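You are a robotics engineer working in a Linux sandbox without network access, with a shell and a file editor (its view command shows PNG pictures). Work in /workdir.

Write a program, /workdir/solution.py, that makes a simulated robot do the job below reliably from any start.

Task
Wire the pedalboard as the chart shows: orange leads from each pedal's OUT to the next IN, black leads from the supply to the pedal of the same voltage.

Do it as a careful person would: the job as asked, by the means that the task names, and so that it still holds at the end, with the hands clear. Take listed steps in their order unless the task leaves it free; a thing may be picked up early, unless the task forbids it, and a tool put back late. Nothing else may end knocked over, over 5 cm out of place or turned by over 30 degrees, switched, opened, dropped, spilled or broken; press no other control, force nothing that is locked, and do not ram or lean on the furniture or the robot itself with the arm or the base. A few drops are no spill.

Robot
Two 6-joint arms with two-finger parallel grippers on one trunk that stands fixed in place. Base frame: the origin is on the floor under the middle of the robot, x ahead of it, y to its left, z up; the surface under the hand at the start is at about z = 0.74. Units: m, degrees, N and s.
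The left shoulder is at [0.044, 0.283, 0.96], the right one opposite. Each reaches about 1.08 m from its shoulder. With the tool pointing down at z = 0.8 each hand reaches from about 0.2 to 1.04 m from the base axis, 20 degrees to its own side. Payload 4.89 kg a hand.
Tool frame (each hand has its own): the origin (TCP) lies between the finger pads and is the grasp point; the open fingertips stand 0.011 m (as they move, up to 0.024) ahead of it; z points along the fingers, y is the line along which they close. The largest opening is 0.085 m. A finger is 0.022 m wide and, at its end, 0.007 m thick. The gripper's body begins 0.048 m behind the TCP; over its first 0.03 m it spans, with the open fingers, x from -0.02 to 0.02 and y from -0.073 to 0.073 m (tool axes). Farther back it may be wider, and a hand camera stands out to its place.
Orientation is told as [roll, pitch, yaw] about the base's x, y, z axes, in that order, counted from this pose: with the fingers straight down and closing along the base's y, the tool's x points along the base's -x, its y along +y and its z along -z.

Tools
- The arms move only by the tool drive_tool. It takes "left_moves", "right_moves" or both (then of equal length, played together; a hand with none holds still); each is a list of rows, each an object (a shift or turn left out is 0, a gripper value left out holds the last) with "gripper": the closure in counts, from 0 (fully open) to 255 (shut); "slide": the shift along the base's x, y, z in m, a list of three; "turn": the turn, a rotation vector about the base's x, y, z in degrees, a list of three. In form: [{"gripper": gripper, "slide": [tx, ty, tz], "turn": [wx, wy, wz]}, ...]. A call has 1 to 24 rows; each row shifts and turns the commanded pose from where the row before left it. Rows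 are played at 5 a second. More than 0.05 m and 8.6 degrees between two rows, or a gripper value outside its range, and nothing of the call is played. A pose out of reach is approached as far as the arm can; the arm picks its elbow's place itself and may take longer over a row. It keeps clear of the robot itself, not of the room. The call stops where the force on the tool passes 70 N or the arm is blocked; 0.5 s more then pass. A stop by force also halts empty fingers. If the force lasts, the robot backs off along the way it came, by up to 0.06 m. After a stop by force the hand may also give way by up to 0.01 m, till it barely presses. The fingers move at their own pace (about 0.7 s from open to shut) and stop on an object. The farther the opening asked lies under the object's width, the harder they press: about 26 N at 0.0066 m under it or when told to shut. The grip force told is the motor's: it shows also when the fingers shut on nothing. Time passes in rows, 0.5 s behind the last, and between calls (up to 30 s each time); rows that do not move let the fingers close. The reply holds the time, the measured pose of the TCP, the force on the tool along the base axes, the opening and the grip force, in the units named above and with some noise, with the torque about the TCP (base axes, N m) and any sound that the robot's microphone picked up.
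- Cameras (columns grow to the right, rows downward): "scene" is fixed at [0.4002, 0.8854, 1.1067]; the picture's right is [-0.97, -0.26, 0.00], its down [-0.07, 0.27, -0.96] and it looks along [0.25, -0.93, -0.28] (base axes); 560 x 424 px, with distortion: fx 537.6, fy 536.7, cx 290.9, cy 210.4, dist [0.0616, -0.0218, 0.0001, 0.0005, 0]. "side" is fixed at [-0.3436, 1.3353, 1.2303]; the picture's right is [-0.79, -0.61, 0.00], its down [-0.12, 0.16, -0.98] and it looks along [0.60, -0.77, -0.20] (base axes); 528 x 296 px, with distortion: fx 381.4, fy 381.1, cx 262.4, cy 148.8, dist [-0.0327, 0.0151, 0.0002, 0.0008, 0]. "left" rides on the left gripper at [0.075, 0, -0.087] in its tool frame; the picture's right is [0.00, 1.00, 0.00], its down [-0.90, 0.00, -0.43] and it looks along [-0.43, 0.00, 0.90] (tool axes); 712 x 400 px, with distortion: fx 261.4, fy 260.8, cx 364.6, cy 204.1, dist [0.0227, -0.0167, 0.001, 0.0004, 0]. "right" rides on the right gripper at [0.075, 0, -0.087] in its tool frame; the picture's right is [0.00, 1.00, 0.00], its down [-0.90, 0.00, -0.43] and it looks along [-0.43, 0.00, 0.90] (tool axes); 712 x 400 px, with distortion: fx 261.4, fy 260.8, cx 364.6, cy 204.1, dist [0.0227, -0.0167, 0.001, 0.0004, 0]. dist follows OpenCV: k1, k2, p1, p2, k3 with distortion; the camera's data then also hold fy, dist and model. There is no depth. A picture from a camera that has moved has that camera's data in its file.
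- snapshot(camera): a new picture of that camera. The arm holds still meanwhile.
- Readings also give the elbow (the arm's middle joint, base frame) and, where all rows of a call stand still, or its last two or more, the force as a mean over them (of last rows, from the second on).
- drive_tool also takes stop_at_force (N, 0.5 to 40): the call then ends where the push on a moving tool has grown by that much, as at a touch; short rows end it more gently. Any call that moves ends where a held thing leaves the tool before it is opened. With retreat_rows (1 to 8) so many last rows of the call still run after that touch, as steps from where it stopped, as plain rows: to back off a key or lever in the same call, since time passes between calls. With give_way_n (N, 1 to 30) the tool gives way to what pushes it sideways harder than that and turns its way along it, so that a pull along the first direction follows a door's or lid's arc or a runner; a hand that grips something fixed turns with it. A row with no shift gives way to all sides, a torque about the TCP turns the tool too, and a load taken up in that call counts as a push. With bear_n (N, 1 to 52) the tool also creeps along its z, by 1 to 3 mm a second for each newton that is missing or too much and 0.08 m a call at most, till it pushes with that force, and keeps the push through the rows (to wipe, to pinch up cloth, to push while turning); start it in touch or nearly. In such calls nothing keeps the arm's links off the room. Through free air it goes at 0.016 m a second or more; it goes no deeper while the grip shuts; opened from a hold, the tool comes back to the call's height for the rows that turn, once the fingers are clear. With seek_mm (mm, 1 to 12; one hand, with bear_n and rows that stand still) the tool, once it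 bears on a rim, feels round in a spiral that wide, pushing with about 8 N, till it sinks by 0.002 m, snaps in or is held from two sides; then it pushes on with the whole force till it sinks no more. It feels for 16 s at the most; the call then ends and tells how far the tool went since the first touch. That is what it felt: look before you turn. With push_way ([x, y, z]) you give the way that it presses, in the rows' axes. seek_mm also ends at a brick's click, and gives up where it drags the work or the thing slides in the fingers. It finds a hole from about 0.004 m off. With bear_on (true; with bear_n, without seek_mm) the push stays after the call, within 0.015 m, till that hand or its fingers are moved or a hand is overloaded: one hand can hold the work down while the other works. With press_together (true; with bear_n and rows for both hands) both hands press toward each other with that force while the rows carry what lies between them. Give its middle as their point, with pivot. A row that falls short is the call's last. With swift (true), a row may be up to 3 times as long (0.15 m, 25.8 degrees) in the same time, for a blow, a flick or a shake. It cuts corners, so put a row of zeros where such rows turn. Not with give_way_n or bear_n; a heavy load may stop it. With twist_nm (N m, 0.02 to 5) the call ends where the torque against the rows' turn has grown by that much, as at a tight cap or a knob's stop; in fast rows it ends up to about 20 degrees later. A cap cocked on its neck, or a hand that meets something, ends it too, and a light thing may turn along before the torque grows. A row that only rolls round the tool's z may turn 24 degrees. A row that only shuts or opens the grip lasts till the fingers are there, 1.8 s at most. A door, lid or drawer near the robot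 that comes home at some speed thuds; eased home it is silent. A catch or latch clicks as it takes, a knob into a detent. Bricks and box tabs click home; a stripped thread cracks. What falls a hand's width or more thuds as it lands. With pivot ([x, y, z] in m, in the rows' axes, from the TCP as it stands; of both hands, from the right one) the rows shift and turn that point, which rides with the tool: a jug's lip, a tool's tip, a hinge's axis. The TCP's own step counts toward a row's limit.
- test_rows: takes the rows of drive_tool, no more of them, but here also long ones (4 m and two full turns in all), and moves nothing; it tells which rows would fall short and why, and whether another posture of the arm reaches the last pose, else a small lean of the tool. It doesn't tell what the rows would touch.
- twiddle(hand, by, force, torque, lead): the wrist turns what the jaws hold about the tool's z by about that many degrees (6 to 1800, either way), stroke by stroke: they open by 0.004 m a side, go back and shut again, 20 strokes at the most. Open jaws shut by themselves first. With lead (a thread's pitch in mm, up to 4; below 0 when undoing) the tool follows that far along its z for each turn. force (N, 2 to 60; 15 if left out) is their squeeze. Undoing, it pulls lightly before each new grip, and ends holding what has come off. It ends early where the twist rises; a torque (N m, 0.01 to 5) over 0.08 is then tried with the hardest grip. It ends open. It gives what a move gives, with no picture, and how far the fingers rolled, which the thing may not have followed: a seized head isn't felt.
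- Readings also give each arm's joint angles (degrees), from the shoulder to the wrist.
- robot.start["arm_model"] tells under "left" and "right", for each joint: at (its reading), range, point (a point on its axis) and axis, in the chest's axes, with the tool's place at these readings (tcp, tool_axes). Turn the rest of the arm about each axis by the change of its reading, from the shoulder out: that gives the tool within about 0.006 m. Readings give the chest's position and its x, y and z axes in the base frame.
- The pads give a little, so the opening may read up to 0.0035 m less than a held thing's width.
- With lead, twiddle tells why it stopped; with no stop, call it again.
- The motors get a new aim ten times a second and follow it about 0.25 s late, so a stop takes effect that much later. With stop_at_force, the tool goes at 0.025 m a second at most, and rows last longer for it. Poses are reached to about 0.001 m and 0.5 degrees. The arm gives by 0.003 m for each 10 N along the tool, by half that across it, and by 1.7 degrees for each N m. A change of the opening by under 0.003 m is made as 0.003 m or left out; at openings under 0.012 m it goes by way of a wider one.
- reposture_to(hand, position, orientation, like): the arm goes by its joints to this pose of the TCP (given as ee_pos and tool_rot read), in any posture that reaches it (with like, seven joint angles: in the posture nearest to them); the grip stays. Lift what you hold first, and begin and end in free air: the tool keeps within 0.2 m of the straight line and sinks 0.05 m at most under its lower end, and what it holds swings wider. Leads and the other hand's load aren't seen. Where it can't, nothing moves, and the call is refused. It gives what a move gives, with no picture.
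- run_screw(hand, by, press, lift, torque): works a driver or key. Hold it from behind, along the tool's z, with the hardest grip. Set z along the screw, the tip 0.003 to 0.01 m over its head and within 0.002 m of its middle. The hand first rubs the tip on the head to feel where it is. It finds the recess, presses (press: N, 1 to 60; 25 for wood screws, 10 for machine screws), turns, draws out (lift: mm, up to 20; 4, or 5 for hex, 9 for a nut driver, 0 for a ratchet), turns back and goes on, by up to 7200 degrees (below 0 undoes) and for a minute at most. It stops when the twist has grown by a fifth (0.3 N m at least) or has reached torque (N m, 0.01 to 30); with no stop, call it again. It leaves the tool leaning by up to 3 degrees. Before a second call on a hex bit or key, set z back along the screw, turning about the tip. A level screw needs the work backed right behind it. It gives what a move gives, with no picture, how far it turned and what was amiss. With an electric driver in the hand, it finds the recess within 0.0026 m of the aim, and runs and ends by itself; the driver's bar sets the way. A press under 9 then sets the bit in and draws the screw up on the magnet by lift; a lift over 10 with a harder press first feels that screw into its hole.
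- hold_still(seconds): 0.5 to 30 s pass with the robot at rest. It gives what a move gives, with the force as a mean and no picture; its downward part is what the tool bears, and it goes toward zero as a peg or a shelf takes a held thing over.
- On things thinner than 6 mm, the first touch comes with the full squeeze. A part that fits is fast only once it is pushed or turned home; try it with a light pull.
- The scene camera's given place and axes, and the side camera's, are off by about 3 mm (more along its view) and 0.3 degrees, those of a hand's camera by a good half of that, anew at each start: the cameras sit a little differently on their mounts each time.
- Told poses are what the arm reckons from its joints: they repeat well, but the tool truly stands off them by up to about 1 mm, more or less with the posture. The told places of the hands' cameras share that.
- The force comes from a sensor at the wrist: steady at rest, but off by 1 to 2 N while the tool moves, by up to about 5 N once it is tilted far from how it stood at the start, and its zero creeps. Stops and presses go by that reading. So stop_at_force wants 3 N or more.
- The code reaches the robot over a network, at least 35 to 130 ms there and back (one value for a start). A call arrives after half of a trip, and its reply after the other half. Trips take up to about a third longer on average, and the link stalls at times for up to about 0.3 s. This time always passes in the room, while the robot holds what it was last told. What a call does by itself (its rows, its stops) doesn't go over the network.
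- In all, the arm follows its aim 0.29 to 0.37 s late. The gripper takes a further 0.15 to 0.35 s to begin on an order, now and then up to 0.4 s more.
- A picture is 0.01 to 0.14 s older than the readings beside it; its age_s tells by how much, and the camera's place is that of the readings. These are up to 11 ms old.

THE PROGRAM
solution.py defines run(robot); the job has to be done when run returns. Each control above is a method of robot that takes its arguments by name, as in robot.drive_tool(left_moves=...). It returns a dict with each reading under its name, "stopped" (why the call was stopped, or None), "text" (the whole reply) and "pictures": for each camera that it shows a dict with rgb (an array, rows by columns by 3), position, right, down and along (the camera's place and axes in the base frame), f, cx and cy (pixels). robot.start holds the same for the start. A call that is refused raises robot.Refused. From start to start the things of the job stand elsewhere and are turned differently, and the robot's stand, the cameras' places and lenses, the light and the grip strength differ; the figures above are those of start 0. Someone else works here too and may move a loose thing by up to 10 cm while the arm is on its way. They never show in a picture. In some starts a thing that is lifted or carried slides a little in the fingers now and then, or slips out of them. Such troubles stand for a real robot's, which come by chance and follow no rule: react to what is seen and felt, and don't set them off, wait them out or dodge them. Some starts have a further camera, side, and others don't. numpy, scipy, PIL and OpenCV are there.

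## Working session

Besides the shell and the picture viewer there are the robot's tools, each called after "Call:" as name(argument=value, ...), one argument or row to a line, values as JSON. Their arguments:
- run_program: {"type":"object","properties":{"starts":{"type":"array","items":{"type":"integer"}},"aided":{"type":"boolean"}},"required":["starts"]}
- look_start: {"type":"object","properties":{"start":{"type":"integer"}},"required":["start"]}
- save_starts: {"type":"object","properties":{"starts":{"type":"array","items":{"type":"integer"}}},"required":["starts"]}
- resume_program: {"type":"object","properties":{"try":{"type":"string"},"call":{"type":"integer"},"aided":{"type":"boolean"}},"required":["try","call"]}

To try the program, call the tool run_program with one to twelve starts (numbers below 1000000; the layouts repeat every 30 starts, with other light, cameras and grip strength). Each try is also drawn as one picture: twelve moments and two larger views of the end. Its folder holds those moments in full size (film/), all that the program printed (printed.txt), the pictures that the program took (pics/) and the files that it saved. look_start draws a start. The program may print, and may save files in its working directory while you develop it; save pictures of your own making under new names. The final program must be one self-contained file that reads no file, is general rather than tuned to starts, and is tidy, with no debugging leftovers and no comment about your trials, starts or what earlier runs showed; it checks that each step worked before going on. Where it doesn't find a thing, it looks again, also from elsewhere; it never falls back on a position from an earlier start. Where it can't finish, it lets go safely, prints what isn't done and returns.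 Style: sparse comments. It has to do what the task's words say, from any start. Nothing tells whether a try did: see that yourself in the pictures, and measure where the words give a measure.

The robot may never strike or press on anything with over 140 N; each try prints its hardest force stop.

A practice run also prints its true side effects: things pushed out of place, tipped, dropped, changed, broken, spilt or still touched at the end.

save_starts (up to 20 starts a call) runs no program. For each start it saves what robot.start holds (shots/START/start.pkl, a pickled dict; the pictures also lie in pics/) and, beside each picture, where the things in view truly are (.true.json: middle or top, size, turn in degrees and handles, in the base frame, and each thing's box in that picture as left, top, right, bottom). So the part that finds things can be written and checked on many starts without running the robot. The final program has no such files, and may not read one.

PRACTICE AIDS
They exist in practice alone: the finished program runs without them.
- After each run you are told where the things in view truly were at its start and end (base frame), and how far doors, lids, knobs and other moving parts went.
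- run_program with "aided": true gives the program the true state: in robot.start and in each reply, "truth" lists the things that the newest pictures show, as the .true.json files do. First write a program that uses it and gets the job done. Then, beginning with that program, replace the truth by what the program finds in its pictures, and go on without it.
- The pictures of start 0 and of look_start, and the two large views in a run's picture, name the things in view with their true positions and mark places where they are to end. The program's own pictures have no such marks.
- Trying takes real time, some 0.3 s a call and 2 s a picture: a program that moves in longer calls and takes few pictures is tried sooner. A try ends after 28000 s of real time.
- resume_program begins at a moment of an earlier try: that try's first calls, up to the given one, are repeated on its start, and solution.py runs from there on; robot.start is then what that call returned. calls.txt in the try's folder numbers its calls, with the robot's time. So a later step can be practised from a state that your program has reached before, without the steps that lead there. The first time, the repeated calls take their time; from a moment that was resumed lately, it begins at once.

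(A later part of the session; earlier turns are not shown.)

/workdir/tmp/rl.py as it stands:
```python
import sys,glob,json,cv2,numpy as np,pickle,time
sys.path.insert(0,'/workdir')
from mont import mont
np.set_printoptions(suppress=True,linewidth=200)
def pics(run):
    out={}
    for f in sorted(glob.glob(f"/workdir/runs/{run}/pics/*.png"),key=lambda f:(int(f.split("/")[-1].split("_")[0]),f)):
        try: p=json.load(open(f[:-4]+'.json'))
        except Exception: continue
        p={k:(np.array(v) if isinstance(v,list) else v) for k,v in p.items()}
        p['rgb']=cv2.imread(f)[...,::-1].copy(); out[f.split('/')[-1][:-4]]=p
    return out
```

Call:
run_program(
  starts=[66,69,64,67,41,42,44,46,48,50,53,56],
)

```text
start 66: the program ran to its end; ended at 1637 s after 968 calls; force stops 0; side effects: none; picture: runs/017_start66/film.png
truly, at the start (base frame, m): patch lead middle [0.745, 0.209, 0.743]; patch plug middle [0.714, 0.324, 0.747], turned 171.0 degrees; patch plug middle [0.756, 0.327, 0.747], turned 173.0 degrees; patch lead middle [0.671, -0.16, 0.743]; patch plug middle [0.653, -0.048, 0.747], turned 14.0 degrees; patch plug middle [0.695, -0.048, 0.747], turned 83.0 degrees; patch lead middle [0.671, -0.35, 0.745]; patch plug middle [0.655, -0.232, 0.747], turned -122.0 degrees; patch plug middle [0.697, -0.234, 0.747], turned 38.0 degrees; power lead middle [0.595, 0.198, 0.743]; power plug middle [0.545, 0.295, 0.746], turned 43.0 degrees; power plug middle [0.585, 0.306, 0.746], turned 22.0 degrees; power lead middle [0.608, -0.064, 0.743]; power plug middle [0.567, 0.037, 0.746], turned 38.0 degrees; power plug middle [0.608, 0.045, 0.746], turned 28.0 degrees; power lead middle [0.643, -0.341, 0.742]
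truly, at the end (base frame, m): patch lead middle [0.567, 0.103, 0.762]; patch plug middle [0.647, 0.101, 0.776], turned 102.0 degrees; patch plug middle [0.655, 0.058, 0.776], turned -78.0 degrees; patch lead middle [0.584, -0.097, 0.766]; patch plug middle [0.667, -0.003, 0.776], turned 101.0 degrees; patch plug middle [0.696, -0.15, 0.776], turned -80.0 degrees; patch lead middle [0.602, -0.268, 0.76]; patch plug middle [0.708, -0.211, 0.776], turned -76.0 degrees; patch plug middle [0.721, -0.279, 0.776], turned 64.0 degrees; power lead middle [0.282, 0.23, 0.576]; power plug middle [0.285, 0.229, 0.381], turned -79.0 degrees; power plug middle [0.313, 0.257, 0.751], turned -57.0 degrees; power lead middle [0.509, -0.091, 0.752]; power plug middle [0.372, 0.01, 0.746], turned 55.0 degrees; power plug middle [0.667, -0.109, 0.749], turned 122.0 degrees; power lead middle [0.516, -0.114, 0.756]
Not done: FUZZ OUT to CHORUS IN
Not done: ECHO OUT to AMP IN
Not done: SUPPLY to ECHO
Not done: SUPPLY to CHORUS
Not done: SUPPLY to FUZZ

start 69: the program ran to its end; ended at 1043 s after 561 calls; force stops 0; side effects: none; picture: runs/017_start69/film.png
truly, at the start (base frame, m): patch lead middle [0.666, 0.144, 0.743]; patch plug middle [0.707, 0.255, 0.747], turned -27.0 degrees; patch plug middle [0.743, 0.234, 0.747], turned -28.0 degrees; patch lead middle [0.624, -0.13, 0.743]; patch plug middle [0.604, -0.013, 0.747], turned 11.0 degrees; patch plug middle [0.646, -0.013, 0.747], turned 141.0 degrees; patch lead middle [0.638, -0.365, 0.743]; patch plug middle [0.593, -0.255, 0.747], turned 21.0 degrees; patch plug middle [0.634, -0.246, 0.747], turned 155.0 degrees; power lead middle [0.515, 0.093, 0.742]; power plug middle [0.462,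 0.166, 0.746], turned 25.0 degrees; power plug middle [0.504, 0.171, 0.746], turned 12.0 degrees; power lead middle [0.571, -0.058, 0.742]; power plug middle [0.526, 0.034, 0.746], turned 169.0 degrees; power plug middle [0.563, 0.053, 0.746], turned 40.0 degrees; power lead middle [0.417, -0.244, 0.743]
truly, at the end (base frame, m): patch lead middle [0.584, -0.002, 0.769]; patch plug middle [0.679, 0.062, 0.776], turned -88.0 degrees; patch plug middle [0.68, 0.018, 0.776], turned 91.0 degrees; patch lead middle [0.574, -0.122, 0.759]; patch plug middle [0.682, -0.044, 0.776], turned -86.0 degrees; patch plug middle [0.687, -0.193, 0.776], turned -84.0 degrees; patch lead middle [0.574, -0.293, 0.76]; patch plug middle [0.688, -0.255, 0.776], turned -88.0 degrees; patch plug middle [0.69, -0.324, 0.776], turned 87.0 degrees; power lead middle [0.599, -0.007, 0.774]; power plug middle [0.676, -0.088, 0.776], turned -101.0 degrees; power plug middle [0.671, 0.093, 0.776], turned 101.0 degrees; power lead middle [0.574, -0.075, 0.772]; power plug middle [0.674, -0.013, 0.776], turned -89.0 degrees; power plug middle [0.678, -0.15, 0.776], turned -91.0 degrees; power lead middle [0.584, -0.177, 0.761]

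start 64: the program ran to its end; ended at 1129 s after 592 calls; force stops 0; side effects: none; picture: runs/017_start64/film.png
truly, at the start (base frame, m): patch lead middle [0.746, 0.256, 0.743]; patch plug middle [0.675, 0.351, 0.747], turned 34.0 degrees; patch plug middle [0.713, 0.37, 0.747], turned -155.0 degrees; patch lead middle [0.648, -0.039, 0.743]; patch plug middle [0.597, 0.068, 0.747], turned 23.0 degrees; patch plug middle [0.638, 0.08, 0.747], turned 159.0 degrees; patch lead middle [0.635, -0.354, 0.743]; patch plug middle [0.597, -0.241, 0.747], turned 16.0 degrees; patch plug middle [0.639, -0.235, 0.747], turned 155.0 degrees; power lead middle [0.56, 0.284, 0.743]; power plug middle [0.537, 0.39, 0.746], turned 27.0 degrees; power plug middle [0.579, 0.391, 0.746], turned 7.0 degrees; power lead middle [0.47, -0.029, 0.743]; power plug middle [0.488, 0.078, 0.746], turned 6.0 degrees; power plug middle [0.527, 0.064, 0.746], turned -15.0 degrees; power lead middle [0.474, -0.245, 0.743]
truly, at the end (base frame, m): patch lead middle [0.61, 0.145, 0.766]; patch plug middle [0.716, 0.158, 0.776], turned 85.0 degrees; patch plug middle [0.713, 0.114, 0.776], turned -94.0 degrees; patch lead middle [0.592, -0.013, 0.759]; patch plug middle [0.708, 0.052, 0.776], turned -93.0 degrees; patch plug middle [0.695, -0.097, 0.776], turned -79.0 degrees; patch lead middle [0.572, -0.183, 0.76]; patch plug middle [0.69, -0.159, 0.776], turned -93.0 degrees; patch plug middle [0.684, -0.228, 0.776], turned 83.0 degrees; power lead middle [0.61, 0.116, 0.766]; power plug middle [0.697, 0.009, 0.776], turned -97.0 degrees; power plug middle [0.712, 0.189, 0.776], turned 80.0 degrees; power lead middle [0.596, 0.021, 0.76]; power plug middle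 [0.703, 0.084, 0.776], turned -94.0 degrees; power plug middle [0.692, -0.053, 0.776], turned -94.0 degrees; power lead middle [0.595, -0.069, 0.761]

start 67: the program ran to its end; ended at 1436 s after 807 calls; force stops 0; side effects: none; picture: runs/017_start67/film.png
truly, at the start (base frame, m): patch lead middle [0.679, 0.25, 0.743]; patch plug middle [0.648, 0.364, 0.747], turned 7.0 degrees; patch plug middle [0.69, 0.368, 0.747], turned 170.0 degrees; patch lead middle [0.553, 0.0, 0.744]; patch plug middle [0.545, 0.118, 0.747], turned 179.0 degrees; patch plug middle [0.586, 0.114, 0.747], turned 173.0 degrees; patch lead middle [0.55, -0.265, 0.743]; patch plug middle [0.548, -0.146, 0.747], turned -1.0 degrees; patch plug middle [0.589, -0.153, 0.747], turned 137.0 degrees; power lead middle [0.489, 0.171, 0.743]; power plug middle [0.421, 0.256, 0.746], turned 48.0 degrees; power plug middle [0.458, 0.276, 0.746], turned 84.0 degrees; power lead middle [0.507, 0.042, 0.743]; power plug middle [0.423, 0.111, 0.746], turned 42.0 degrees; power plug middle [0.456, 0.138, 0.746], turned -154.0 degrees; power lead middle [0.445, -0.196, 0.743]
truly, at the end (base frame, m): patch lead middle [0.54, 0.185, 0.763]; patch plug middle [0.646, 0.179, 0.776], turned 88.0 degrees; patch plug middle [0.644, 0.135, 0.776], turned -92.0 degrees; patch lead middle [0.531, 0.001, 0.758]; patch plug middle [0.642, 0.073, 0.776], turned 85.0 degrees; patch plug middle [0.639, -0.077, 0.776], turned 86.0 degrees; patch lead middle [0.521, -0.168, 0.76]; patch plug middle [0.637, -0.139, 0.776], turned 84.0 degrees; patch plug middle [0.635, -0.208, 0.776], turned 87.0 degrees; power lead middle [0.54, 0.122, 0.77]; power plug middle [0.639, 0.21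, 0.776], turned -92.0 degrees; power plug middle [0.634, 0.029, 0.776], turned 89.0 degrees; power lead middle [0.533, 0.037, 0.761]; power plug middle [0.636, 0.104, 0.776], turned -92.0 degrees; power plug middle [0.633, -0.033, 0.776], turned 87.0 degrees; power lead middle [0.528, -0.054, 0.759]

start 41: the program ran to its end; ended at 970 s after 529 calls; force stops 0; side effects: none; picture: runs/017_start41/film.png
truly, at the start (base frame, m): patch lead middle [0.75, 0.282, 0.744]; patch plug middle [0.76, 0.384, 0.747], turned 17.0 degrees; patch plug middle [0.802, 0.388, 0.747], turned 7.0 degrees; patch lead middle [0.724, -0.015, 0.743]; patch plug middle [0.699, 0.101, 0.747], turned 12.0 degrees; patch plug middle [0.741, 0.102, 0.747], turned 142.0 degrees; patch lead middle [0.707, -0.255, 0.743]; patch plug middle [0.686, -0.138, 0.747], turned 8.0 degrees; patch plug middle [0.728, -0.138, 0.747], turned 144.0 degrees; power lead middle [0.696, 0.246, 0.742]; power plug middle [0.676, 0.353, 0.746], turned 12.0 degrees; power plug middle [0.718, 0.353, 0.746], turned 140.0 degrees; power lead middle [0.655, 0.05, 0.743]; power plug middle [0.593, 0.139, 0.746], turned 52.0 degrees; power plug middle [0.632, 0.156, 0.746], turned 28.0 degrees; power lead middle [0.589, -0.205, 0.743]
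truly, at the end (base frame, m): patch lead middle [0.666, 0.219, 0.76]; patch plug middle [0.768, 0.206, 0.776], turned 90.0 degrees; patch plug middle [0.769, 0.162, 0.776], turned -83.0 degrees; patch lead middle [0.665, 0.021, 0.759]; patch plug middle [0.772, 0.1, 0.776], turned -86.0 degrees; patch plug middle [0.777, -0.049, 0.776], turned -84.0 degrees; patch lead middle [0.666, -0.15, 0.759]; patch plug middle [0.779, -0.111, 0.776], turned -86.0 degrees; patch plug middle [0.783, -0.18, 0.776], turned 91.0 degrees; power lead middle [0.692, 0.125, 0.773]; power plug middle [0.766, 0.056, 0.776], turned -89.0 degrees; power plug middle [0.759, 0.237, 0.776], turned -90.0 degrees; power lead middle [0.666, 0.051, 0.761]; power plug middle [0.763, 0.131, 0.776], turned -84.0 degrees; power plug middle [0.769, -0.006, 0.776], turned -76.0 degrees; power lead middle [0.666, -0.034, 0.76]

start 42: the program ran to its end; ended at 998 s after 562 calls; force stops 0; side effects: none; picture: runs/017_start42/film.png
truly, at the start (base frame, m): patch lead middle [0.634, 0.106, 0.744]; patch plug middle [0.606, 0.221, 0.747], turned -177.0 degrees; patch plug middle [0.648, 0.225, 0.747], turned -177.0 degrees; patch lead middle [0.609, -0.13, 0.743]; patch plug middle [0.597, -0.012, 0.747], turned 5.0 degrees; patch plug middle [0.639, -0.015, 0.747], turned 137.0 degrees; patch lead middle [0.612, -0.344, 0.743]; patch plug middle [0.598, -0.225, 0.747], turned 92.0 degrees; patch plug middle [0.64, -0.229, 0.747], turned 164.0 degrees; power lead middle [0.593, 0.152, 0.743]; power plug middle [0.521, 0.233, 0.746], turned 48.0 degrees; power plug middle [0.557, 0.254, 0.746], turned 63.0 degrees; power lead middle [0.504, -0.119, 0.743]; power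 plug middle [0.477, -0.013, 0.746], turned 30.0 degrees; power plug middle [0.519, -0.011, 0.746], turned 9.0 degrees; power lead middle [0.539, -0.364, 0.743]
truly, at the end (base frame, m): patch lead middle [0.567, 0.059, 0.76]; patch plug middle [0.684, 0.077, 0.776], turned -90.0 degrees; patch plug middle [0.682, 0.033, 0.776], turned 85.0 degrees; patch lead middle [0.567, -0.1, 0.759]; patch plug middle [0.68, -0.029, 0.776], turned -91.0 degrees; patch plug middle [0.675, -0.178, 0.776], turned -90.0 degrees; patch lead middle [0.556, -0.27, 0.759]; patch plug middle [0.672, -0.24, 0.776], turned -91.0 degrees; patch plug middle [0.67, -0.309, 0.776], turned 82.0 degrees; power lead middle [0.603, 0.005, 0.77]; power plug middle [0.671, -0.072, 0.776], turned -99.0 degrees; power plug middle [0.677, 0.109, 0.776], turned 94.0 degrees; power lead middle [0.57, -0.068, 0.761]; power plug middle [0.674, 0.003, 0.776], turned -89.0 degrees; power plug middle [0.669, -0.134, 0.776], turned 87.0 degrees; power lead middle [0.564, -0.156, 0.76]

start 44: the program ran to its end; ended at 1094 s after 595 calls; force stops 0; side effects: none; picture: runs/017_start44/film.png
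truly, at the start (base frame, m): patch lead middle [0.685, 0.172, 0.743]; patch plug middle [0.692, 0.291, 0.747], turned -6.0 degrees; patch plug middle [0.733, 0.281, 0.747], turned 130.0 degrees; patch lead middle [0.706, -0.093, 0.75]; patch plug middle [0.698, -0.002, 0.747], turned 4.0 degrees; patch plug middle [0.741, -0.004, 0.747], turned 176.0 degrees; patch lead middle [0.707, -0.267, 0.744]; patch plug middle [0.686, -0.149, 0.747], turned 179.0 degrees; patch plug middle [0.727, -0.15, 0.747], turned 156.0 degrees; power lead middle [0.563, 0.308, 0.743]; power plug middle [0.606, 0.408, 0.746], turned -8.0 degrees; power plug middle [0.641, 0.385, 0.746], turned -28.0 degrees; power lead middle [0.607, 0.005, 0.743]; power plug middle [0.585, 0.111, 0.746], turned 17.0 degrees; power plug middle [0.627, 0.112, 0.746], turned 6.0 degrees; power lead middle [0.638, -0.221, 0.743]
truly, at the end (base frame, m): patch lead middle [0.664, 0.153, 0.759]; patch plug middle [0.78, 0.178, 0.776], turned -90.0 degrees; patch plug middle [0.778, 0.134, 0.776], turned -86.0 degrees; patch lead middle [0.682, 0.005, 0.77]; patch plug middle [0.776, 0.072, 0.776], turned 87.0 degrees; patch plug middle [0.771, -0.078, 0.776], turned 87.0 degrees; patch lead middle [0.652, -0.171, 0.76]; patch plug middle [0.769, -0.14, 0.776], turned -91.0 degrees; patch plug middle [0.766, -0.209, 0.776], turned 83.0 degrees; power lead middle [0.679, 0.121, 0.769]; power plug middle [0.767, 0.028, 0.776], turned -91.0 degrees; power plug middle [0.774, 0.209, 0.776], turned -92.0 degrees; power lead middle [0.666, 0.036, 0.759]; power plug middle [0.77, 0.103, 0.776], turned -90.0 degrees; power plug middle [0.765, -0.034, 0.776], turned 69.0 degrees; power lead middle [0.661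, -0.054, 0.759]

start 46: the program ran to its end; ended at 1242 s after 681 calls; force stops 0; side effects: none; picture: runs/017_start46/film.png
truly, at the start (base frame, m): patch lead middle [0.641, 0.208, 0.745]; patch plug middle [0.656, 0.312, 0.747], turned 24.0 degrees; patch plug middle [0.698, 0.312, 0.747], turned 8.0 degrees; patch lead middle [0.615, -0.176, 0.743]; patch plug middle [0.589, -0.06, 0.747], turned 11.0 degrees; patch plug middle [0.632, -0.058, 0.747], turned 144.0 degrees; patch lead middle [0.616, -0.389, 0.743]; patch plug middle [0.592, -0.273, 0.747], turned 11.0 degrees; patch plug middle [0.633, -0.272, 0.747], turned 47.0 degrees; power lead middle [0.602, 0.233, 0.743]; power plug middle [0.528, 0.312, 0.746], turned 50.0 degrees; power plug middle [0.563, 0.334, 0.746], turned 47.0 degrees; power lead middle [0.531, -0.068, 0.743]; power plug middle [0.555, 0.038, 0.746], turned -3.0 degrees; power plug middle [0.593, 0.021, 0.746], turned -8.0 degrees; power lead middle [0.55, -0.391, 0.743]
truly, at the end (base frame, m): patch lead middle [0.566, 0.158, 0.76]; patch plug middle [0.67, 0.152, 0.776], turned -85.0 degrees; patch plug middle [0.672, 0.108, 0.776], turned -86.0 degrees; patch lead middle [0.567, -0.035, 0.76]; patch plug middle [0.674, 0.046, 0.776], turned 89.0 degrees; patch plug middle [0.679, -0.104, 0.776], turned 91.0 degrees; patch lead middle [0.568, -0.205, 0.76]; patch plug middle [0.682, -0.166, 0.776], turned -87.0 degrees; patch plug middle [0.684, -0.235, 0.776], turned -85.0 degrees; power lead middle [0.58, -0.002, 0.762]; power plug middle [0.671, -0.06, 0.776], turned -88.0 degrees; power plug middle [0.666, 0.076, 0.776], turned -84.0 degrees; power lead middle [0.569, 0.086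, 0.762]; power plug middle [0.662, 0.182, 0.776], turned -88.0 degrees; power plug middle [0.668, 0.002, 0.776], turned 126.0 degrees; power lead middle [0.586, -0.078, 0.757]

start 48: the program ran to its end; ended at 939 s after 523 calls; force stops 0; side effects: none; picture: runs/017_start48/film.png
truly, at the start (base frame, m): patch lead middle [0.683, 0.091, 0.752]; patch plug middle [0.66, 0.154, 0.747], turned 176.0 degrees; patch plug middle [0.702, 0.155, 0.747], turned 4.0 degrees; patch lead middle [0.658, -0.155, 0.743]; patch plug middle [0.643, -0.037, 0.747], turned 75.0 degrees; patch plug middle [0.685, -0.039, 0.747], turned 134.0 degrees; patch lead middle [0.662, -0.388, 0.743]; patch plug middle [0.652, -0.27, 0.747], turned 3.0 degrees; patch plug middle [0.694, -0.274, 0.747], turned 138.0 degrees; power lead middle [0.508, 0.103, 0.743]; power plug middle [0.518, 0.212, 0.746], turned 10.0 degrees; power plug middle [0.558, 0.2, 0.746], turned -11.0 degrees; power lead middle [0.621, -0.049, 0.742]; power plug middle [0.633, 0.044, 0.746], turned 156.0 degrees; power plug middle [0.674, 0.048, 0.746], turned 135.0 degrees; power lead middle [0.444, -0.243, 0.743]
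truly, at the end (base frame, m): patch lead middle [0.674, 0.106, 0.781]; patch plug middle [0.734, 0.131, 0.776], turned -71.0 degrees; patch plug middle [0.735, 0.087, 0.776], turned 91.0 degrees; patch lead middle [0.626, -0.05, 0.759]; patch plug middle [0.735, 0.025, 0.776], turned 86.0 degrees; patch plug middle [0.736, -0.125, 0.776], turned 89.0 degrees; patch lead middle [0.621, -0.222, 0.76]; patch plug middle [0.736, -0.187, 0.776], turned -89.0 degrees; patch plug middle [0.737, -0.256, 0.776], turned -80.0 degrees; power lead middle [0.646, 0.058, 0.773]; power plug middle [0.728, -0.019, 0.776], turned -106.0 degrees; power plug middle [0.728, 0.162, 0.776], turned 95.0 degrees; power lead middle [0.631, -0.003, 0.76]; power plug middle [0.728, 0.056, 0.776], turned -91.0 degrees; power plug middle [0.729, -0.081, 0.776], turned 90.0 degrees; power lead middle [0.634, -0.105, 0.76]

start 50: the program ran to its end; ended at 1090 s after 581 calls; force stops 0; side effects: none; picture: runs/017_start50/film.png
truly, at the start (base frame, m): patch lead middle [0.707, 0.271, 0.743]; patch plug middle [0.668, 0.366, 0.747], turned 46.0 degrees; patch plug middle [0.702, 0.39, 0.747], turned 46.0 degrees; patch lead middle [0.671, -0.075, 0.743]; patch plug middle [0.641, 0.016, 0.747], turned 39.0 degrees; patch plug middle [0.681, 0.029, 0.747], turned 25.0 degrees; patch lead middle [0.646, -0.246, 0.743]; patch plug middle [0.643, -0.127, 0.747], turned 62.0 degrees; patch plug middle [0.685, -0.134, 0.747], turned 39.0 degrees; power lead middle [0.495, 0.235, 0.743]; power plug middle [0.489, 0.343, 0.746], turned 18.0 degrees; power plug middle [0.531, 0.337, 0.746], turned -2.0 degrees; power lead middle [0.618, 0.042, 0.742]; power plug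 middle [0.601, 0.14, 0.746], turned 166.0 degrees; power plug middle [0.641, 0.151, 0.746], turned 18.0 degrees; power lead middle [0.514, -0.174, 0.743]
truly, at the end (base frame, m): patch lead middle [0.622, 0.226, 0.759]; patch plug middle [0.723, 0.207, 0.776], turned 87.0 degrees; patch plug middle [0.722, 0.163, 0.776], turned 52.0 degrees; patch lead middle [0.623, 0.043, 0.756]; patch plug middle [0.721, 0.101, 0.776], turned 88.0 degrees; patch plug middle [0.717, -0.049, 0.776], turned 78.0 degrees; patch lead middle [0.601, -0.144, 0.76]; patch plug middle [0.716, -0.111, 0.776], turned -90.0 degrees; patch plug middle [0.716, -0.18, 0.776], turned 85.0 degrees; power lead middle [0.634, 0.129, 0.772]; power plug middle [0.713, 0.057, 0.776], turned -94.0 degrees; power plug middle [0.716, 0.238, 0.776], turned 90.0 degrees; power lead middle [0.666, 0.086, 0.761]; power plug middle [0.711, -0.005, 0.776], turned 89.0 degrees; power plug middle [0.714, 0.132, 0.776], turned -90.0 degrees; power lead middle [0.608, -0.027, 0.758]

start 53: the program ran to its end; ended at 1094 s after 629 calls; force stops 0; side effects: none; picture: runs/017_start53/film.png
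truly, at the start (base frame, m): patch lead middle [0.617, 0.171, 0.743]; patch plug middle [0.632, 0.278, 0.747], turned 4.0 degrees; patch plug middle [0.674, 0.276, 0.747], turned 16.0 degrees; patch lead middle [0.604, -0.156, 0.743]; patch plug middle [0.56, -0.046, 0.747], turned -175.0 degrees; patch plug middle [0.602, -0.037, 0.747], turned -170.0 degrees; patch lead middle [0.566, -0.369, 0.743]; patch plug middle [0.546, -0.252, 0.747], turned 8.0 degrees; patch plug middle [0.588, -0.252, 0.747], turned 143.0 degrees; power lead middle [0.458, 0.053, 0.743]; power plug middle [0.463, 0.162, 0.746], turned 13.0 degrees; power plug middle [0.504, 0.152, 0.746], turned -8.0 degrees; power lead middle [0.46, -0.207, 0.742]; power plug middle [0.447, -0.099, 0.746], turned 126.0 degrees; power plug middle [0.48, -0.124, 0.746], turned -33.0 degrees; power lead middle [0.428, -0.288, 0.743]
truly, at the end (base frame, m): patch lead middle [0.531, 0.108, 0.759]; patch plug middle [0.638, 0.099, 0.776], turned 62.0 degrees; patch plug middle [0.638, 0.055, 0.776], turned -85.0 degrees; patch lead middle [0.54, -0.078, 0.772]; patch plug middle [0.639, -0.007, 0.776], turned -90.0 degrees; patch plug middle [0.639, -0.157, 0.776], turned -89.0 degrees; patch lead middle [0.524, -0.253, 0.76]; patch plug middle [0.639, -0.219, 0.776], turned -89.0 degrees; patch plug middle [0.639, -0.288, 0.776], turned -86.0 degrees; power lead middle [0.535, 0.038, 0.761]; power plug middle [0.631, 0.13, 0.776], turned -94.0 degrees; power plug middle [0.631, -0.051, 0.776], turned 87.0 degrees; power lead middle [0.541, -0.165, 0.764]; power plug middle [0.632, -0.082, 0.776], turned -88.0 degrees; power plug middle [0.632, -0.187, 0.776], turned -90.0 degrees; power lead middle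 [0.541, -0.055, 0.767]

start 56: the program ran to its end; ended at 1071 s after 598 calls; force stops 0; side effects: none; picture: runs/017_start56/film.png
truly, at the start (base frame, m): patch lead middle [0.622, 0.163, 0.743]; patch plug middle [0.643, 0.28, 0.747], turned -12.0 degrees; patch plug middle [0.683, 0.265, 0.747], turned 124.0 degrees; patch lead middle [0.666, -0.018, 0.743]; patch plug middle [0.645, 0.099, 0.747], turned 8.0 degrees; patch plug middle [0.688, 0.099, 0.747], turned 144.0 degrees; patch lead middle [0.675, -0.285, 0.743]; patch plug middle [0.641, -0.171, 0.747], turned 17.0 degrees; patch plug middle [0.683, -0.166, 0.747], turned 150.0 degrees; power lead middle [0.625, 0.328, 0.743]; power plug middle [0.666, 0.429, 0.746], turned -9.0 degrees; power plug middle [0.701, 0.406, 0.746], turned -27.0 degrees; power lead middle [0.607, -0.097, 0.742]; power plug middle [0.557, -0.003, 0.746], turned 131.0 degrees; power plug middle [0.596, 0.012, 0.746], turned 24.0 degrees; power lead middle [0.535, -0.228, 0.743]
truly, at the end (base frame, m): patch lead middle [0.609, 0.196, 0.759]; patch plug middle [0.725, 0.219, 0.776], turned -90.0 degrees; patch plug middle [0.724, 0.175, 0.776], turned -8.0 degrees; patch lead middle [0.611, 0.039, 0.759]; patch plug middle [0.722, 0.113, 0.776], turned -89.0 degrees; patch plug middle [0.72, -0.037, 0.776], turned 46.0 degrees; patch lead middle [0.603, -0.131, 0.759]; patch plug middle [0.719, -0.099, 0.776], turned 85.0 degrees; patch plug middle [0.717, -0.168, 0.776], turned 87.0 degrees; power lead middle [0.647, 0.14, 0.769]; power plug middle [0.715, 0.069, 0.776], turned -92.0 degrees; power plug middle [0.718, 0.25, 0.776], turned -90.0 degrees; power lead middle [0.615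, 0.066, 0.762]; power plug middle [0.716, 0.144, 0.776], turned -90.0 degrees; power plug middle [0.713, 0.007, 0.776], turned -94.0 degrees; power lead middle [0.64, 0.003, 0.762]
```

```bash
cd /workdir; cut -c1-250 runs/017_start66/log.txt | sed 's/ hole \[\[/ h/; s/\]\]//' | uniq -c | sed 's/^ *1 //' | head -60; python3 tmp/fin.py 017 4 0.52
```

```text
[ 0.7324 -0.0458 -0.0238] [ 0.73   -0.0459 -0.0233] (18, 17) [[0.0009, -0.0008, 0.0003], [-0.0013, -0.0009, -0.0002

park l@33,19,106 c0.0 -> [33. 32.]
park l@8,16,101 c0.0 -> [ 8. 32.]
park r@-22,16,121 c0.0 -> [-22.  32.]
park l@35,16,71 c0.0 -> [40. 32.]
park l@9,13,61 c0.0 -> [ 9. 28.]
park r@-20,12,62 c0.0 -> [-16.  32.]
spread l@36,2,96 c0.0 pinch [20.  1.] SETBACK the cable caughtboard [-47.7 -32.7  64.5] 0.62
board [ 1.1  2.1 -3.5] 0.64

park l@18,24,103 c0.0 -> [18. 32.]
park l@47,20,79 c0.0 -> [41. 32.]
park l@17,20,90 c0.0 -> [18. 28.]
park l@48,17,45 c0.0 -> [41. 28.]
spread l@30,3,131 c0.3 pinch [23.  1.]
first 0.137 [28. 12.] l@26,18,0 c0.0 grip -0.5,0.0,0.3 hole [] BLOCKED -5:0 F [-0.  0. -0.] grip -0.4,0.0,0.6 hole [] BLOCKED -4:-0 F [0. 0. 0.] grip -0.4,0.0,0.3 hole [] BLOCKED -3:-0 F [ 0.  0. -1.] SETBACK the plug would not go in -> [ 8. 13.]boar

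first 0.137 [26.  9.] l@8,13,-18 c0.0 grip -0.4,0.4,-2.0 hole [] BLOCKED -6:0 F [-0.  0. -1.] grip 0.1,0.0,-1.7 hole [] BLOCKED -3:-0 F [0. 0. 0.] grip -0.3,0.4,-2.0 hole [] BLOCKED -3:-0 F [ 0.  0. -0.] SETBACK the plug would not go in -> [ 8. 13.]b

first 0.181 [ 8. 13.] l@25,8,107 c0.0 grip -0.5,-0.2,0.0 h-0.0, 6.0 BLOCKED -5:0 F [-0.  0. -1.] grip -1.0,0.4,-2.3 hole [[0.8, -1.6]] in 16:-2 26:9 max 12 F [-4.7 -1.3 -1.4] at [-0.8 -0.7]board [-4.2 -0.  -3.2] 0.97

second 0.137 l@11,12,-56 c0.0 grip 0.8,0.2,-1.1 h-0.0, -0.4 BLOCKED 1:1 F [-1. -1. -0.] grip 0.6,0.2,-1.1 hole [[-0.0, -0.4]] in 18:1 28:10 max 16 F [-4.8 -0.3 -2. ] at [-1.  -1.7]
spread crossed r@-4,6,67 c1.2 cable0.08 w3.6
first -0.075 [ 9. 10.] r@3,6,17 c0.3 grip -0.6,0.4,1.4 h-0.4, -0.4 in 14:-4 31:11 max 17 F [-3.2 -0.5 -1.2] at [-1.1 -0.3]
second 0.075 r@6,11,68 c0.0 grip -1.0,2.2,-7.7 h-0.8, -0.4 in 19:-2 30:9 max 12 F [-5.1 -1.5 -1.6] at [-0.2 -0.4]
spread r@-22,7,70 c1.2 cable0.06 w3.6
first -0.206 [-14.  11.] r@-21,13,-9 c0.0 grip -0.7,0.4,0.3 h-0.4, 0.4 in 20:-1 30:10 max 13 F [-3.6 -0.7 -2.1] at [-0.5 -0.9]
second -0.137 r@-14,11,44 c1.1 cable0.05 w3.2 -> [-14.  17.]
second -0.137 r@-9,15,85 c0.0 grip -1.2,0.4,1.1 h-0.4, -0.0 in 19:-3 33:15 max 18 F [-6.1 -2.4 -0.7] at [-0.8 -0.5]board [ 1.6 -0.2  1.5] 0.98

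first -0.106 [-7. 33.] r@-7,30,80 c0.0 grip 1.8,0.2,0.9 h-0.8, -0.0 in 0:0 10:11 max 11 F [-5.9 -0.8 -0.7] at [-0.1 -0.6]
second 0.000 r@-6,33,149 c0.0 grip 1.2,0.0,0.3 hole [] in 1:0 10:8 max 11 F [-6.5 -3.5 -0.1] at [-1.  -0.4]
park r@-0,8,32 c1.2 cable0.05 w1.1 SETBACK the cable caughtUNSEATED 0.0

second 0.000 SETBACK the free plug was not seen
second 0.000 r@-0,9,38 c1.2 cable0.06 w1.4 -> [-10.  29.]
second 0.000 r@-6,27,78 c0.0 grip 1.8,0.0,0.3 hole [] in 3:-2 10:9 max 12 F [-4.4 -1.2 -1. ] at [-1.  -0.8]
park r@-11,8,14 c1.2 cable0.05 w1.1 SETBACK the cable caught
first -0.031 [17. 33.] r@17,29,105 c0.0 grip 2.0,0.8,2.3 hole [] in 1:0 10:7 max 12 F [-6.5 -3.  -0.2] at [-0.6 -0.6]
second 0.106 r@-11,8,16 c1.2 cable0.05 w1.4 SETBACK the cable caughtUNSEATED -0.106

second -0.106 r@-3,8,4 c1.3 cable0.10 w1.1 SETBACK the cable caught
second -0.106 r@-10,15,-18 c1.2 cable0.06 w2.9 -> [-1. 29.] taut
second -0.106 l@-1,12,-156 c1.3 cable0.09 w3.2 -> [-15.  28.] taut SETBACK the pedalboard was lost from sight SETBACK the pedalboard was lost from sight SETBACK the pedalboard was lost from sight SETBACK the pedalboard was lost from sight SETBACK the
UNSEATED 0.137
UNSEATED 0.181
UNSEATED -0.206
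UNSEATED -0.031
 SETBACK no loose orange lead was foundboard [ 1.7 -0.  -0.8] 0.59

park r@2,18,-8 c1.2 cable0.06 z221 w0.0 -> [-14.  29.] SETBACK the pedalboard was lost from sight SETBACK the pedalboard was lost from sight SETBACK the pedalboard was lost from sight SETBACK the pedalboard was lost from sight SETBACK the pedalboard 
 SETBACK no loose orange lead was foundboard [ 1.4  0.6 -4.2] 0.52

park SETBACK the lead is no longer there SETBACK the pedalboard was lost from sight SETBACK the pedalboard was lost from sight SETBACK the pedalboard was lost from sight SETBACK the pedalboard was lost from sight SETBACK the pedalboard was lost from 
Not done: FUZZ OUT to CHORUS IN
Not done: ECHO OUT to AMP IN
Not done: SUPPLY to ECHO
Not done: SUPPLY to CHORUS
Not done: SUPPLY to FUZZ
```

View /workdir/tmp/a.png

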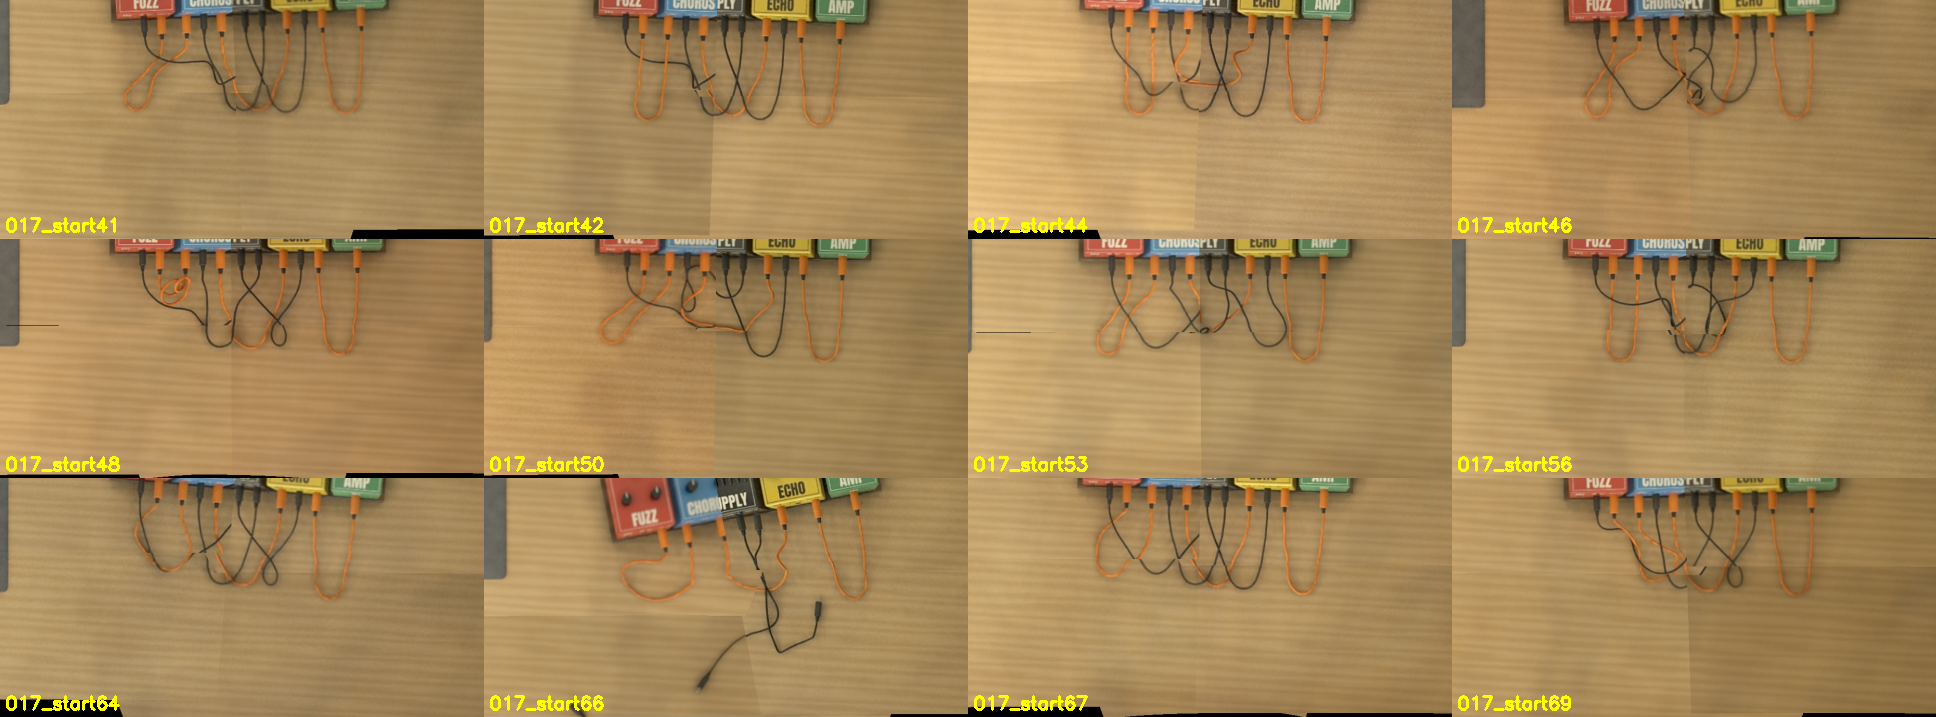

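```bash
cd /workdir && for s in 69 64 67 41 42 44 46 48 50 53 56; do echo "== $s"; grep -v '^park.* c0\.[03] -> [^a-zA-Z]*$' runs/017_start$s/log.txt | tail -n +3 | grep 'SETB\|BLOCK\|board\|pinch\|cable\|taut\|UNS\|stage\|flip\|blind' | sed 's/ hole \[\[/ h/g; s/\]\]//g; s/ F \[[^]]*\] at \[[^]]*\]//' | cut -c1-260; done
```

```text
== 69
spread l@36,-2,60 c0.0 pinch [24.  1.] SETBACK the cable caught
spread crossed l@26,10,56 c0.3 z10 w0.0 SETBACK the fingers missed the plug
first -0.075 [ 8. 11.] r@-1,15,-32 c0.0 grip -0.9,0.0,0.3 h-0.4, -0.4 BLOCKED 2:0 F [-0.  0. -1.] grip -0.6,0.0,0.3 h-0.8, -0.4 in 10:-2 31:11 max 19
== 64
spread l@37,3,118 c0.0 pinch [26. -7.]board [ 5.   2.2 -1.5] 0.74
first 0.137 [34. 12.] l@24,15,-26 c0.0 grip -1.4,-0.2,0.0 h1.2, 5.2 BLOCKED 10:0 11:5 17:2 20:10 24:8 24:14 25:20 29:17 32:18 35:17 F [-17.   5.  -0.] grip -2.4,0.4,-2.9 hole [] BLOCKED 12:1 12:14 F [-14.   1.   3.] grip -2.1,0.0,-0.9 hole [] BLOCKED 13:0 13:1
spread crossed l@28,10,38 c0.0board [ 2.3  0.8 -4.6] 0.99
== 67
spread l@36,-3,96 c0.0 pinch [26. -7.]board [ 4.6  2.6 -1.2] 0.74
first 0.137 [32. 12.] l@25,16,-20 c0.0 grip -0.5,0.2,0.3 h1.2, 5.6 BLOCKED 10:2 11:5 14:4 19:6 20:10 24:8 25:12 26:20 31:14 32:19 F [-19.   4.  -1.] grip -1.0,0.4,-2.0 hole [] BLOCKED 12:0 13:14 F [-14.   1.   1.] grip -1.0,0.4,-2.0 hole [] BLOCKED 12:1 13:13 
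first 0.137 [25. 11.] l@6,12,-44 c0.0 grip -1.3,0.0,0.3 h1.2, 2.0 BLOCKED 10:-2 12:1 15:5 19:5 22:13 23:18 26:16 28:18 32:18 35:18 F [-18.   4.   3.] grip -1.8,0.4,-2.0 h1.6, 3.2 BLOCKED 5:1 5:10 F [-10.  -0.   3.] grip -1.7,0.4,-2.3 h1.6, 3.2 in 18:-3 37:11 m
second 0.181 l@22,12,33 c0.0 grip -1.3,2.0,-7.4 h-0.0, -1.2 BLOCKED 1:-0 F [ 0.  1. -1.] grip -1.3,2.2,-7.7 h-0.0, -1.2 BLOCKED 2:1 F [-1. -0. -0.] grip -1.6,2.4,-8.9 h-0.0, -1.2 BLOCKED 1:0 F [-0.  0.  0.] SETBACK the plug would not go in -> [24. 13.]
stage l@18,21,79 c0.0 -> [ 2. 13.]
second -0.206 r@-26,17,-78 c0.0 grip -0.6,0.2,1.1 h-0.4, -0.0 BLOCKED 19:-2 19:14 22:15 25:16 29:11 31:15 34:14 37:13 39:16 F [-16.  -3.   3.] grip -1.0,0.4,-0.6 h-1.2, 4.0 BLOCKED 5:1 6:10 F [-10.  -2.   3.] grip -0.7,0.2,-0.3 h-1.2, 4.0 in 25:-1 36:13 max 13
park l@28,37,81 c0.3 z46 w0.0 SETBACK the fingers missed the plug
park l@28,37,82 c1.0 z48 w0.0 SETBACK the fingers missed the plug
blind first l@26,34,100 c1.1 cable0.04 w2.3 -> [10. 26.]
== 41
== 42
first -0.137 [-24.  16.] r@-14,10,-5 c0.0 grip 0.8,0.0,0.3 h0.4, -0.8 BLOCKED 2:1 F [-0.  1. -1.] grip 0.6,0.8,2.3 h-0.0, -0.8 in 3:-0 30:13 max 17
== 44
second 0.181 l@26,10,44 c0.0 grip -1.2,0.2,1.1 h-0.4, -1.6 BLOCKED 1:-1 F [ 1. -2. -0.] grip -0.8,0.6,2.6 h-0.8, -1.6 BLOCKED 1:-0 F [ 0.  0. -2.] grip -0.7,0.6,2.3 h-0.4, -1.6 BLOCKED -1:1 F [-0.  0. -1.] SETBACK the plug would not go in -> [24. 13.]
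spread r@-21,7,78 c1.1 cable0.05 w3.3
== 46
first 0.137 [31. 10.] l@21,22,-53 c0.0 grip -1.8,0.4,0.6 h-0.0, -0.0 BLOCKED 2:0 F [-0.  0. -0.] grip -1.5,0.2,1.1 h-0.0, 0.4 in 5:-2 32:9 max 21board [ 0.8  0.3 -1.1] 0.99
first -0.031 [-2. 35.] SETBACK the lead is no longer there
first -0.031 [ 4. 33.] r@-1,34,-96 c0.3 w2.3 SETBACK the fingers missed the plug
first -0.031 [-2. 35.] SETBACK the lead is no longer there
first -0.031 [ 4. 33.] r@-1,34,-97 c1.0 w2.3 SETBACK the fingers missed the plug
first -0.031 [-2. 34.] SETBACK the lead is no longer there
first -0.031 [ 4. 32.] r@-1,34,-97 c1.7 w2.3 SETBACK the fingers missed the plug
first -0.031 [-2. 35.] SETBACK the lead is no longer there
park r@-3,36,65 c1.2 cable0.07 z3 w0.0 -> [ 4. 35.]
park r@-4,35,95 c1.2 cable0.08 z3 w1.7 -> [-5. 29.]
blind first r@-1,30,128 c1.1 cable0.04 z3 w1.7 -> [-0. 26.]
== 48
second 0.137 l@10,10,-96 c0.3 grip -0.9,0.0,0.9 h-0.4, -0.8 BLOCKED 2:0 F [-0.  0. -0.] grip -1.1,0.0,0.6 h-0.4, -1.2 in 10:-2 31:13 max 20
== 50
spread l@33,6,126 c0.0 pinch [19.  1.]
spread l@-2,8,110 c0.0 pinch [-13.   1.]
spread r@-23,7,57 c1.1 cable0.05 w3.6
park r@-4,33,123 c1.4 cable0.14 w2.9 -> [-8. 31.]
park l@1,32,92 c1.1 cable0.04 z2 w2.9 -> [ 4. 27.]
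== 53
park r@-10,19,109 c0.3 z8 w0.0 SETBACK the fingers missed the plug
park l@24,18,76 c0.0 -> [24. 32.]board [ 0.3  0.  -1.1] 0.99
park r@-12,26,56 c1.2 cable0.06 w2.9 -> [-10.  32.]
first 0.137 [32. 10.] l@22,20,-47 c0.0 grip -1.3,1.6,5.7 h0.8, 0.4 BLOCKED 0:1 F [-1. -1.  0.] grip -1.6,0.0,0.3 h0.8, 0.4 in 8:-3 29:9 max 15
spread r@3,8,104 c0.0 pinch [-14.   1.]
first -0.206 [-13.  11.] r@-25,20,-56 c0.0 grip 0.3,0.2,0.9 h-0.8, 0.4 in 19:-3 34:15 max 16board [ 2.  -0.9  1.9] 0.99
second -0.137 r@-14,11,35 c1.1 cable0.05 w3.2 -> [-14.  17.]
second -0.137 r@-9,15,73 c0.0 grip 0.7,0.2,0.9 h-1.6, 0.4 in 19:-3 34:14 max 18board [ 1.3 -0.7  1.6] 0.99
second 0.000 l@-14,26,-180 c1.2 cable0.06 w1.9 -> [ 3. 26.]
second 0.000 SETBACK the free plug was not seen
second 0.000 r@-8,24,146 c1.3 cable0.09 w1.9 -> [-9. 24.]
== 56
first 0.137 [21. 11.] l@12,16,-38 c0.0 grip -0.1,1.0,3.4 h-0.4, -0.8 BLOCKED 1:1 F [-1. -0.  0.] grip -0.2,0.6,0.6 h-0.0, -0.8 in 20:-2 30:9 max 13
park r@-29,0,73 c1.5 cable0.16 w1.5 -> [-29.  35.]
park l@21,38,42 c1.4 cable0.14 w1.9 -> [15. 38.]
```

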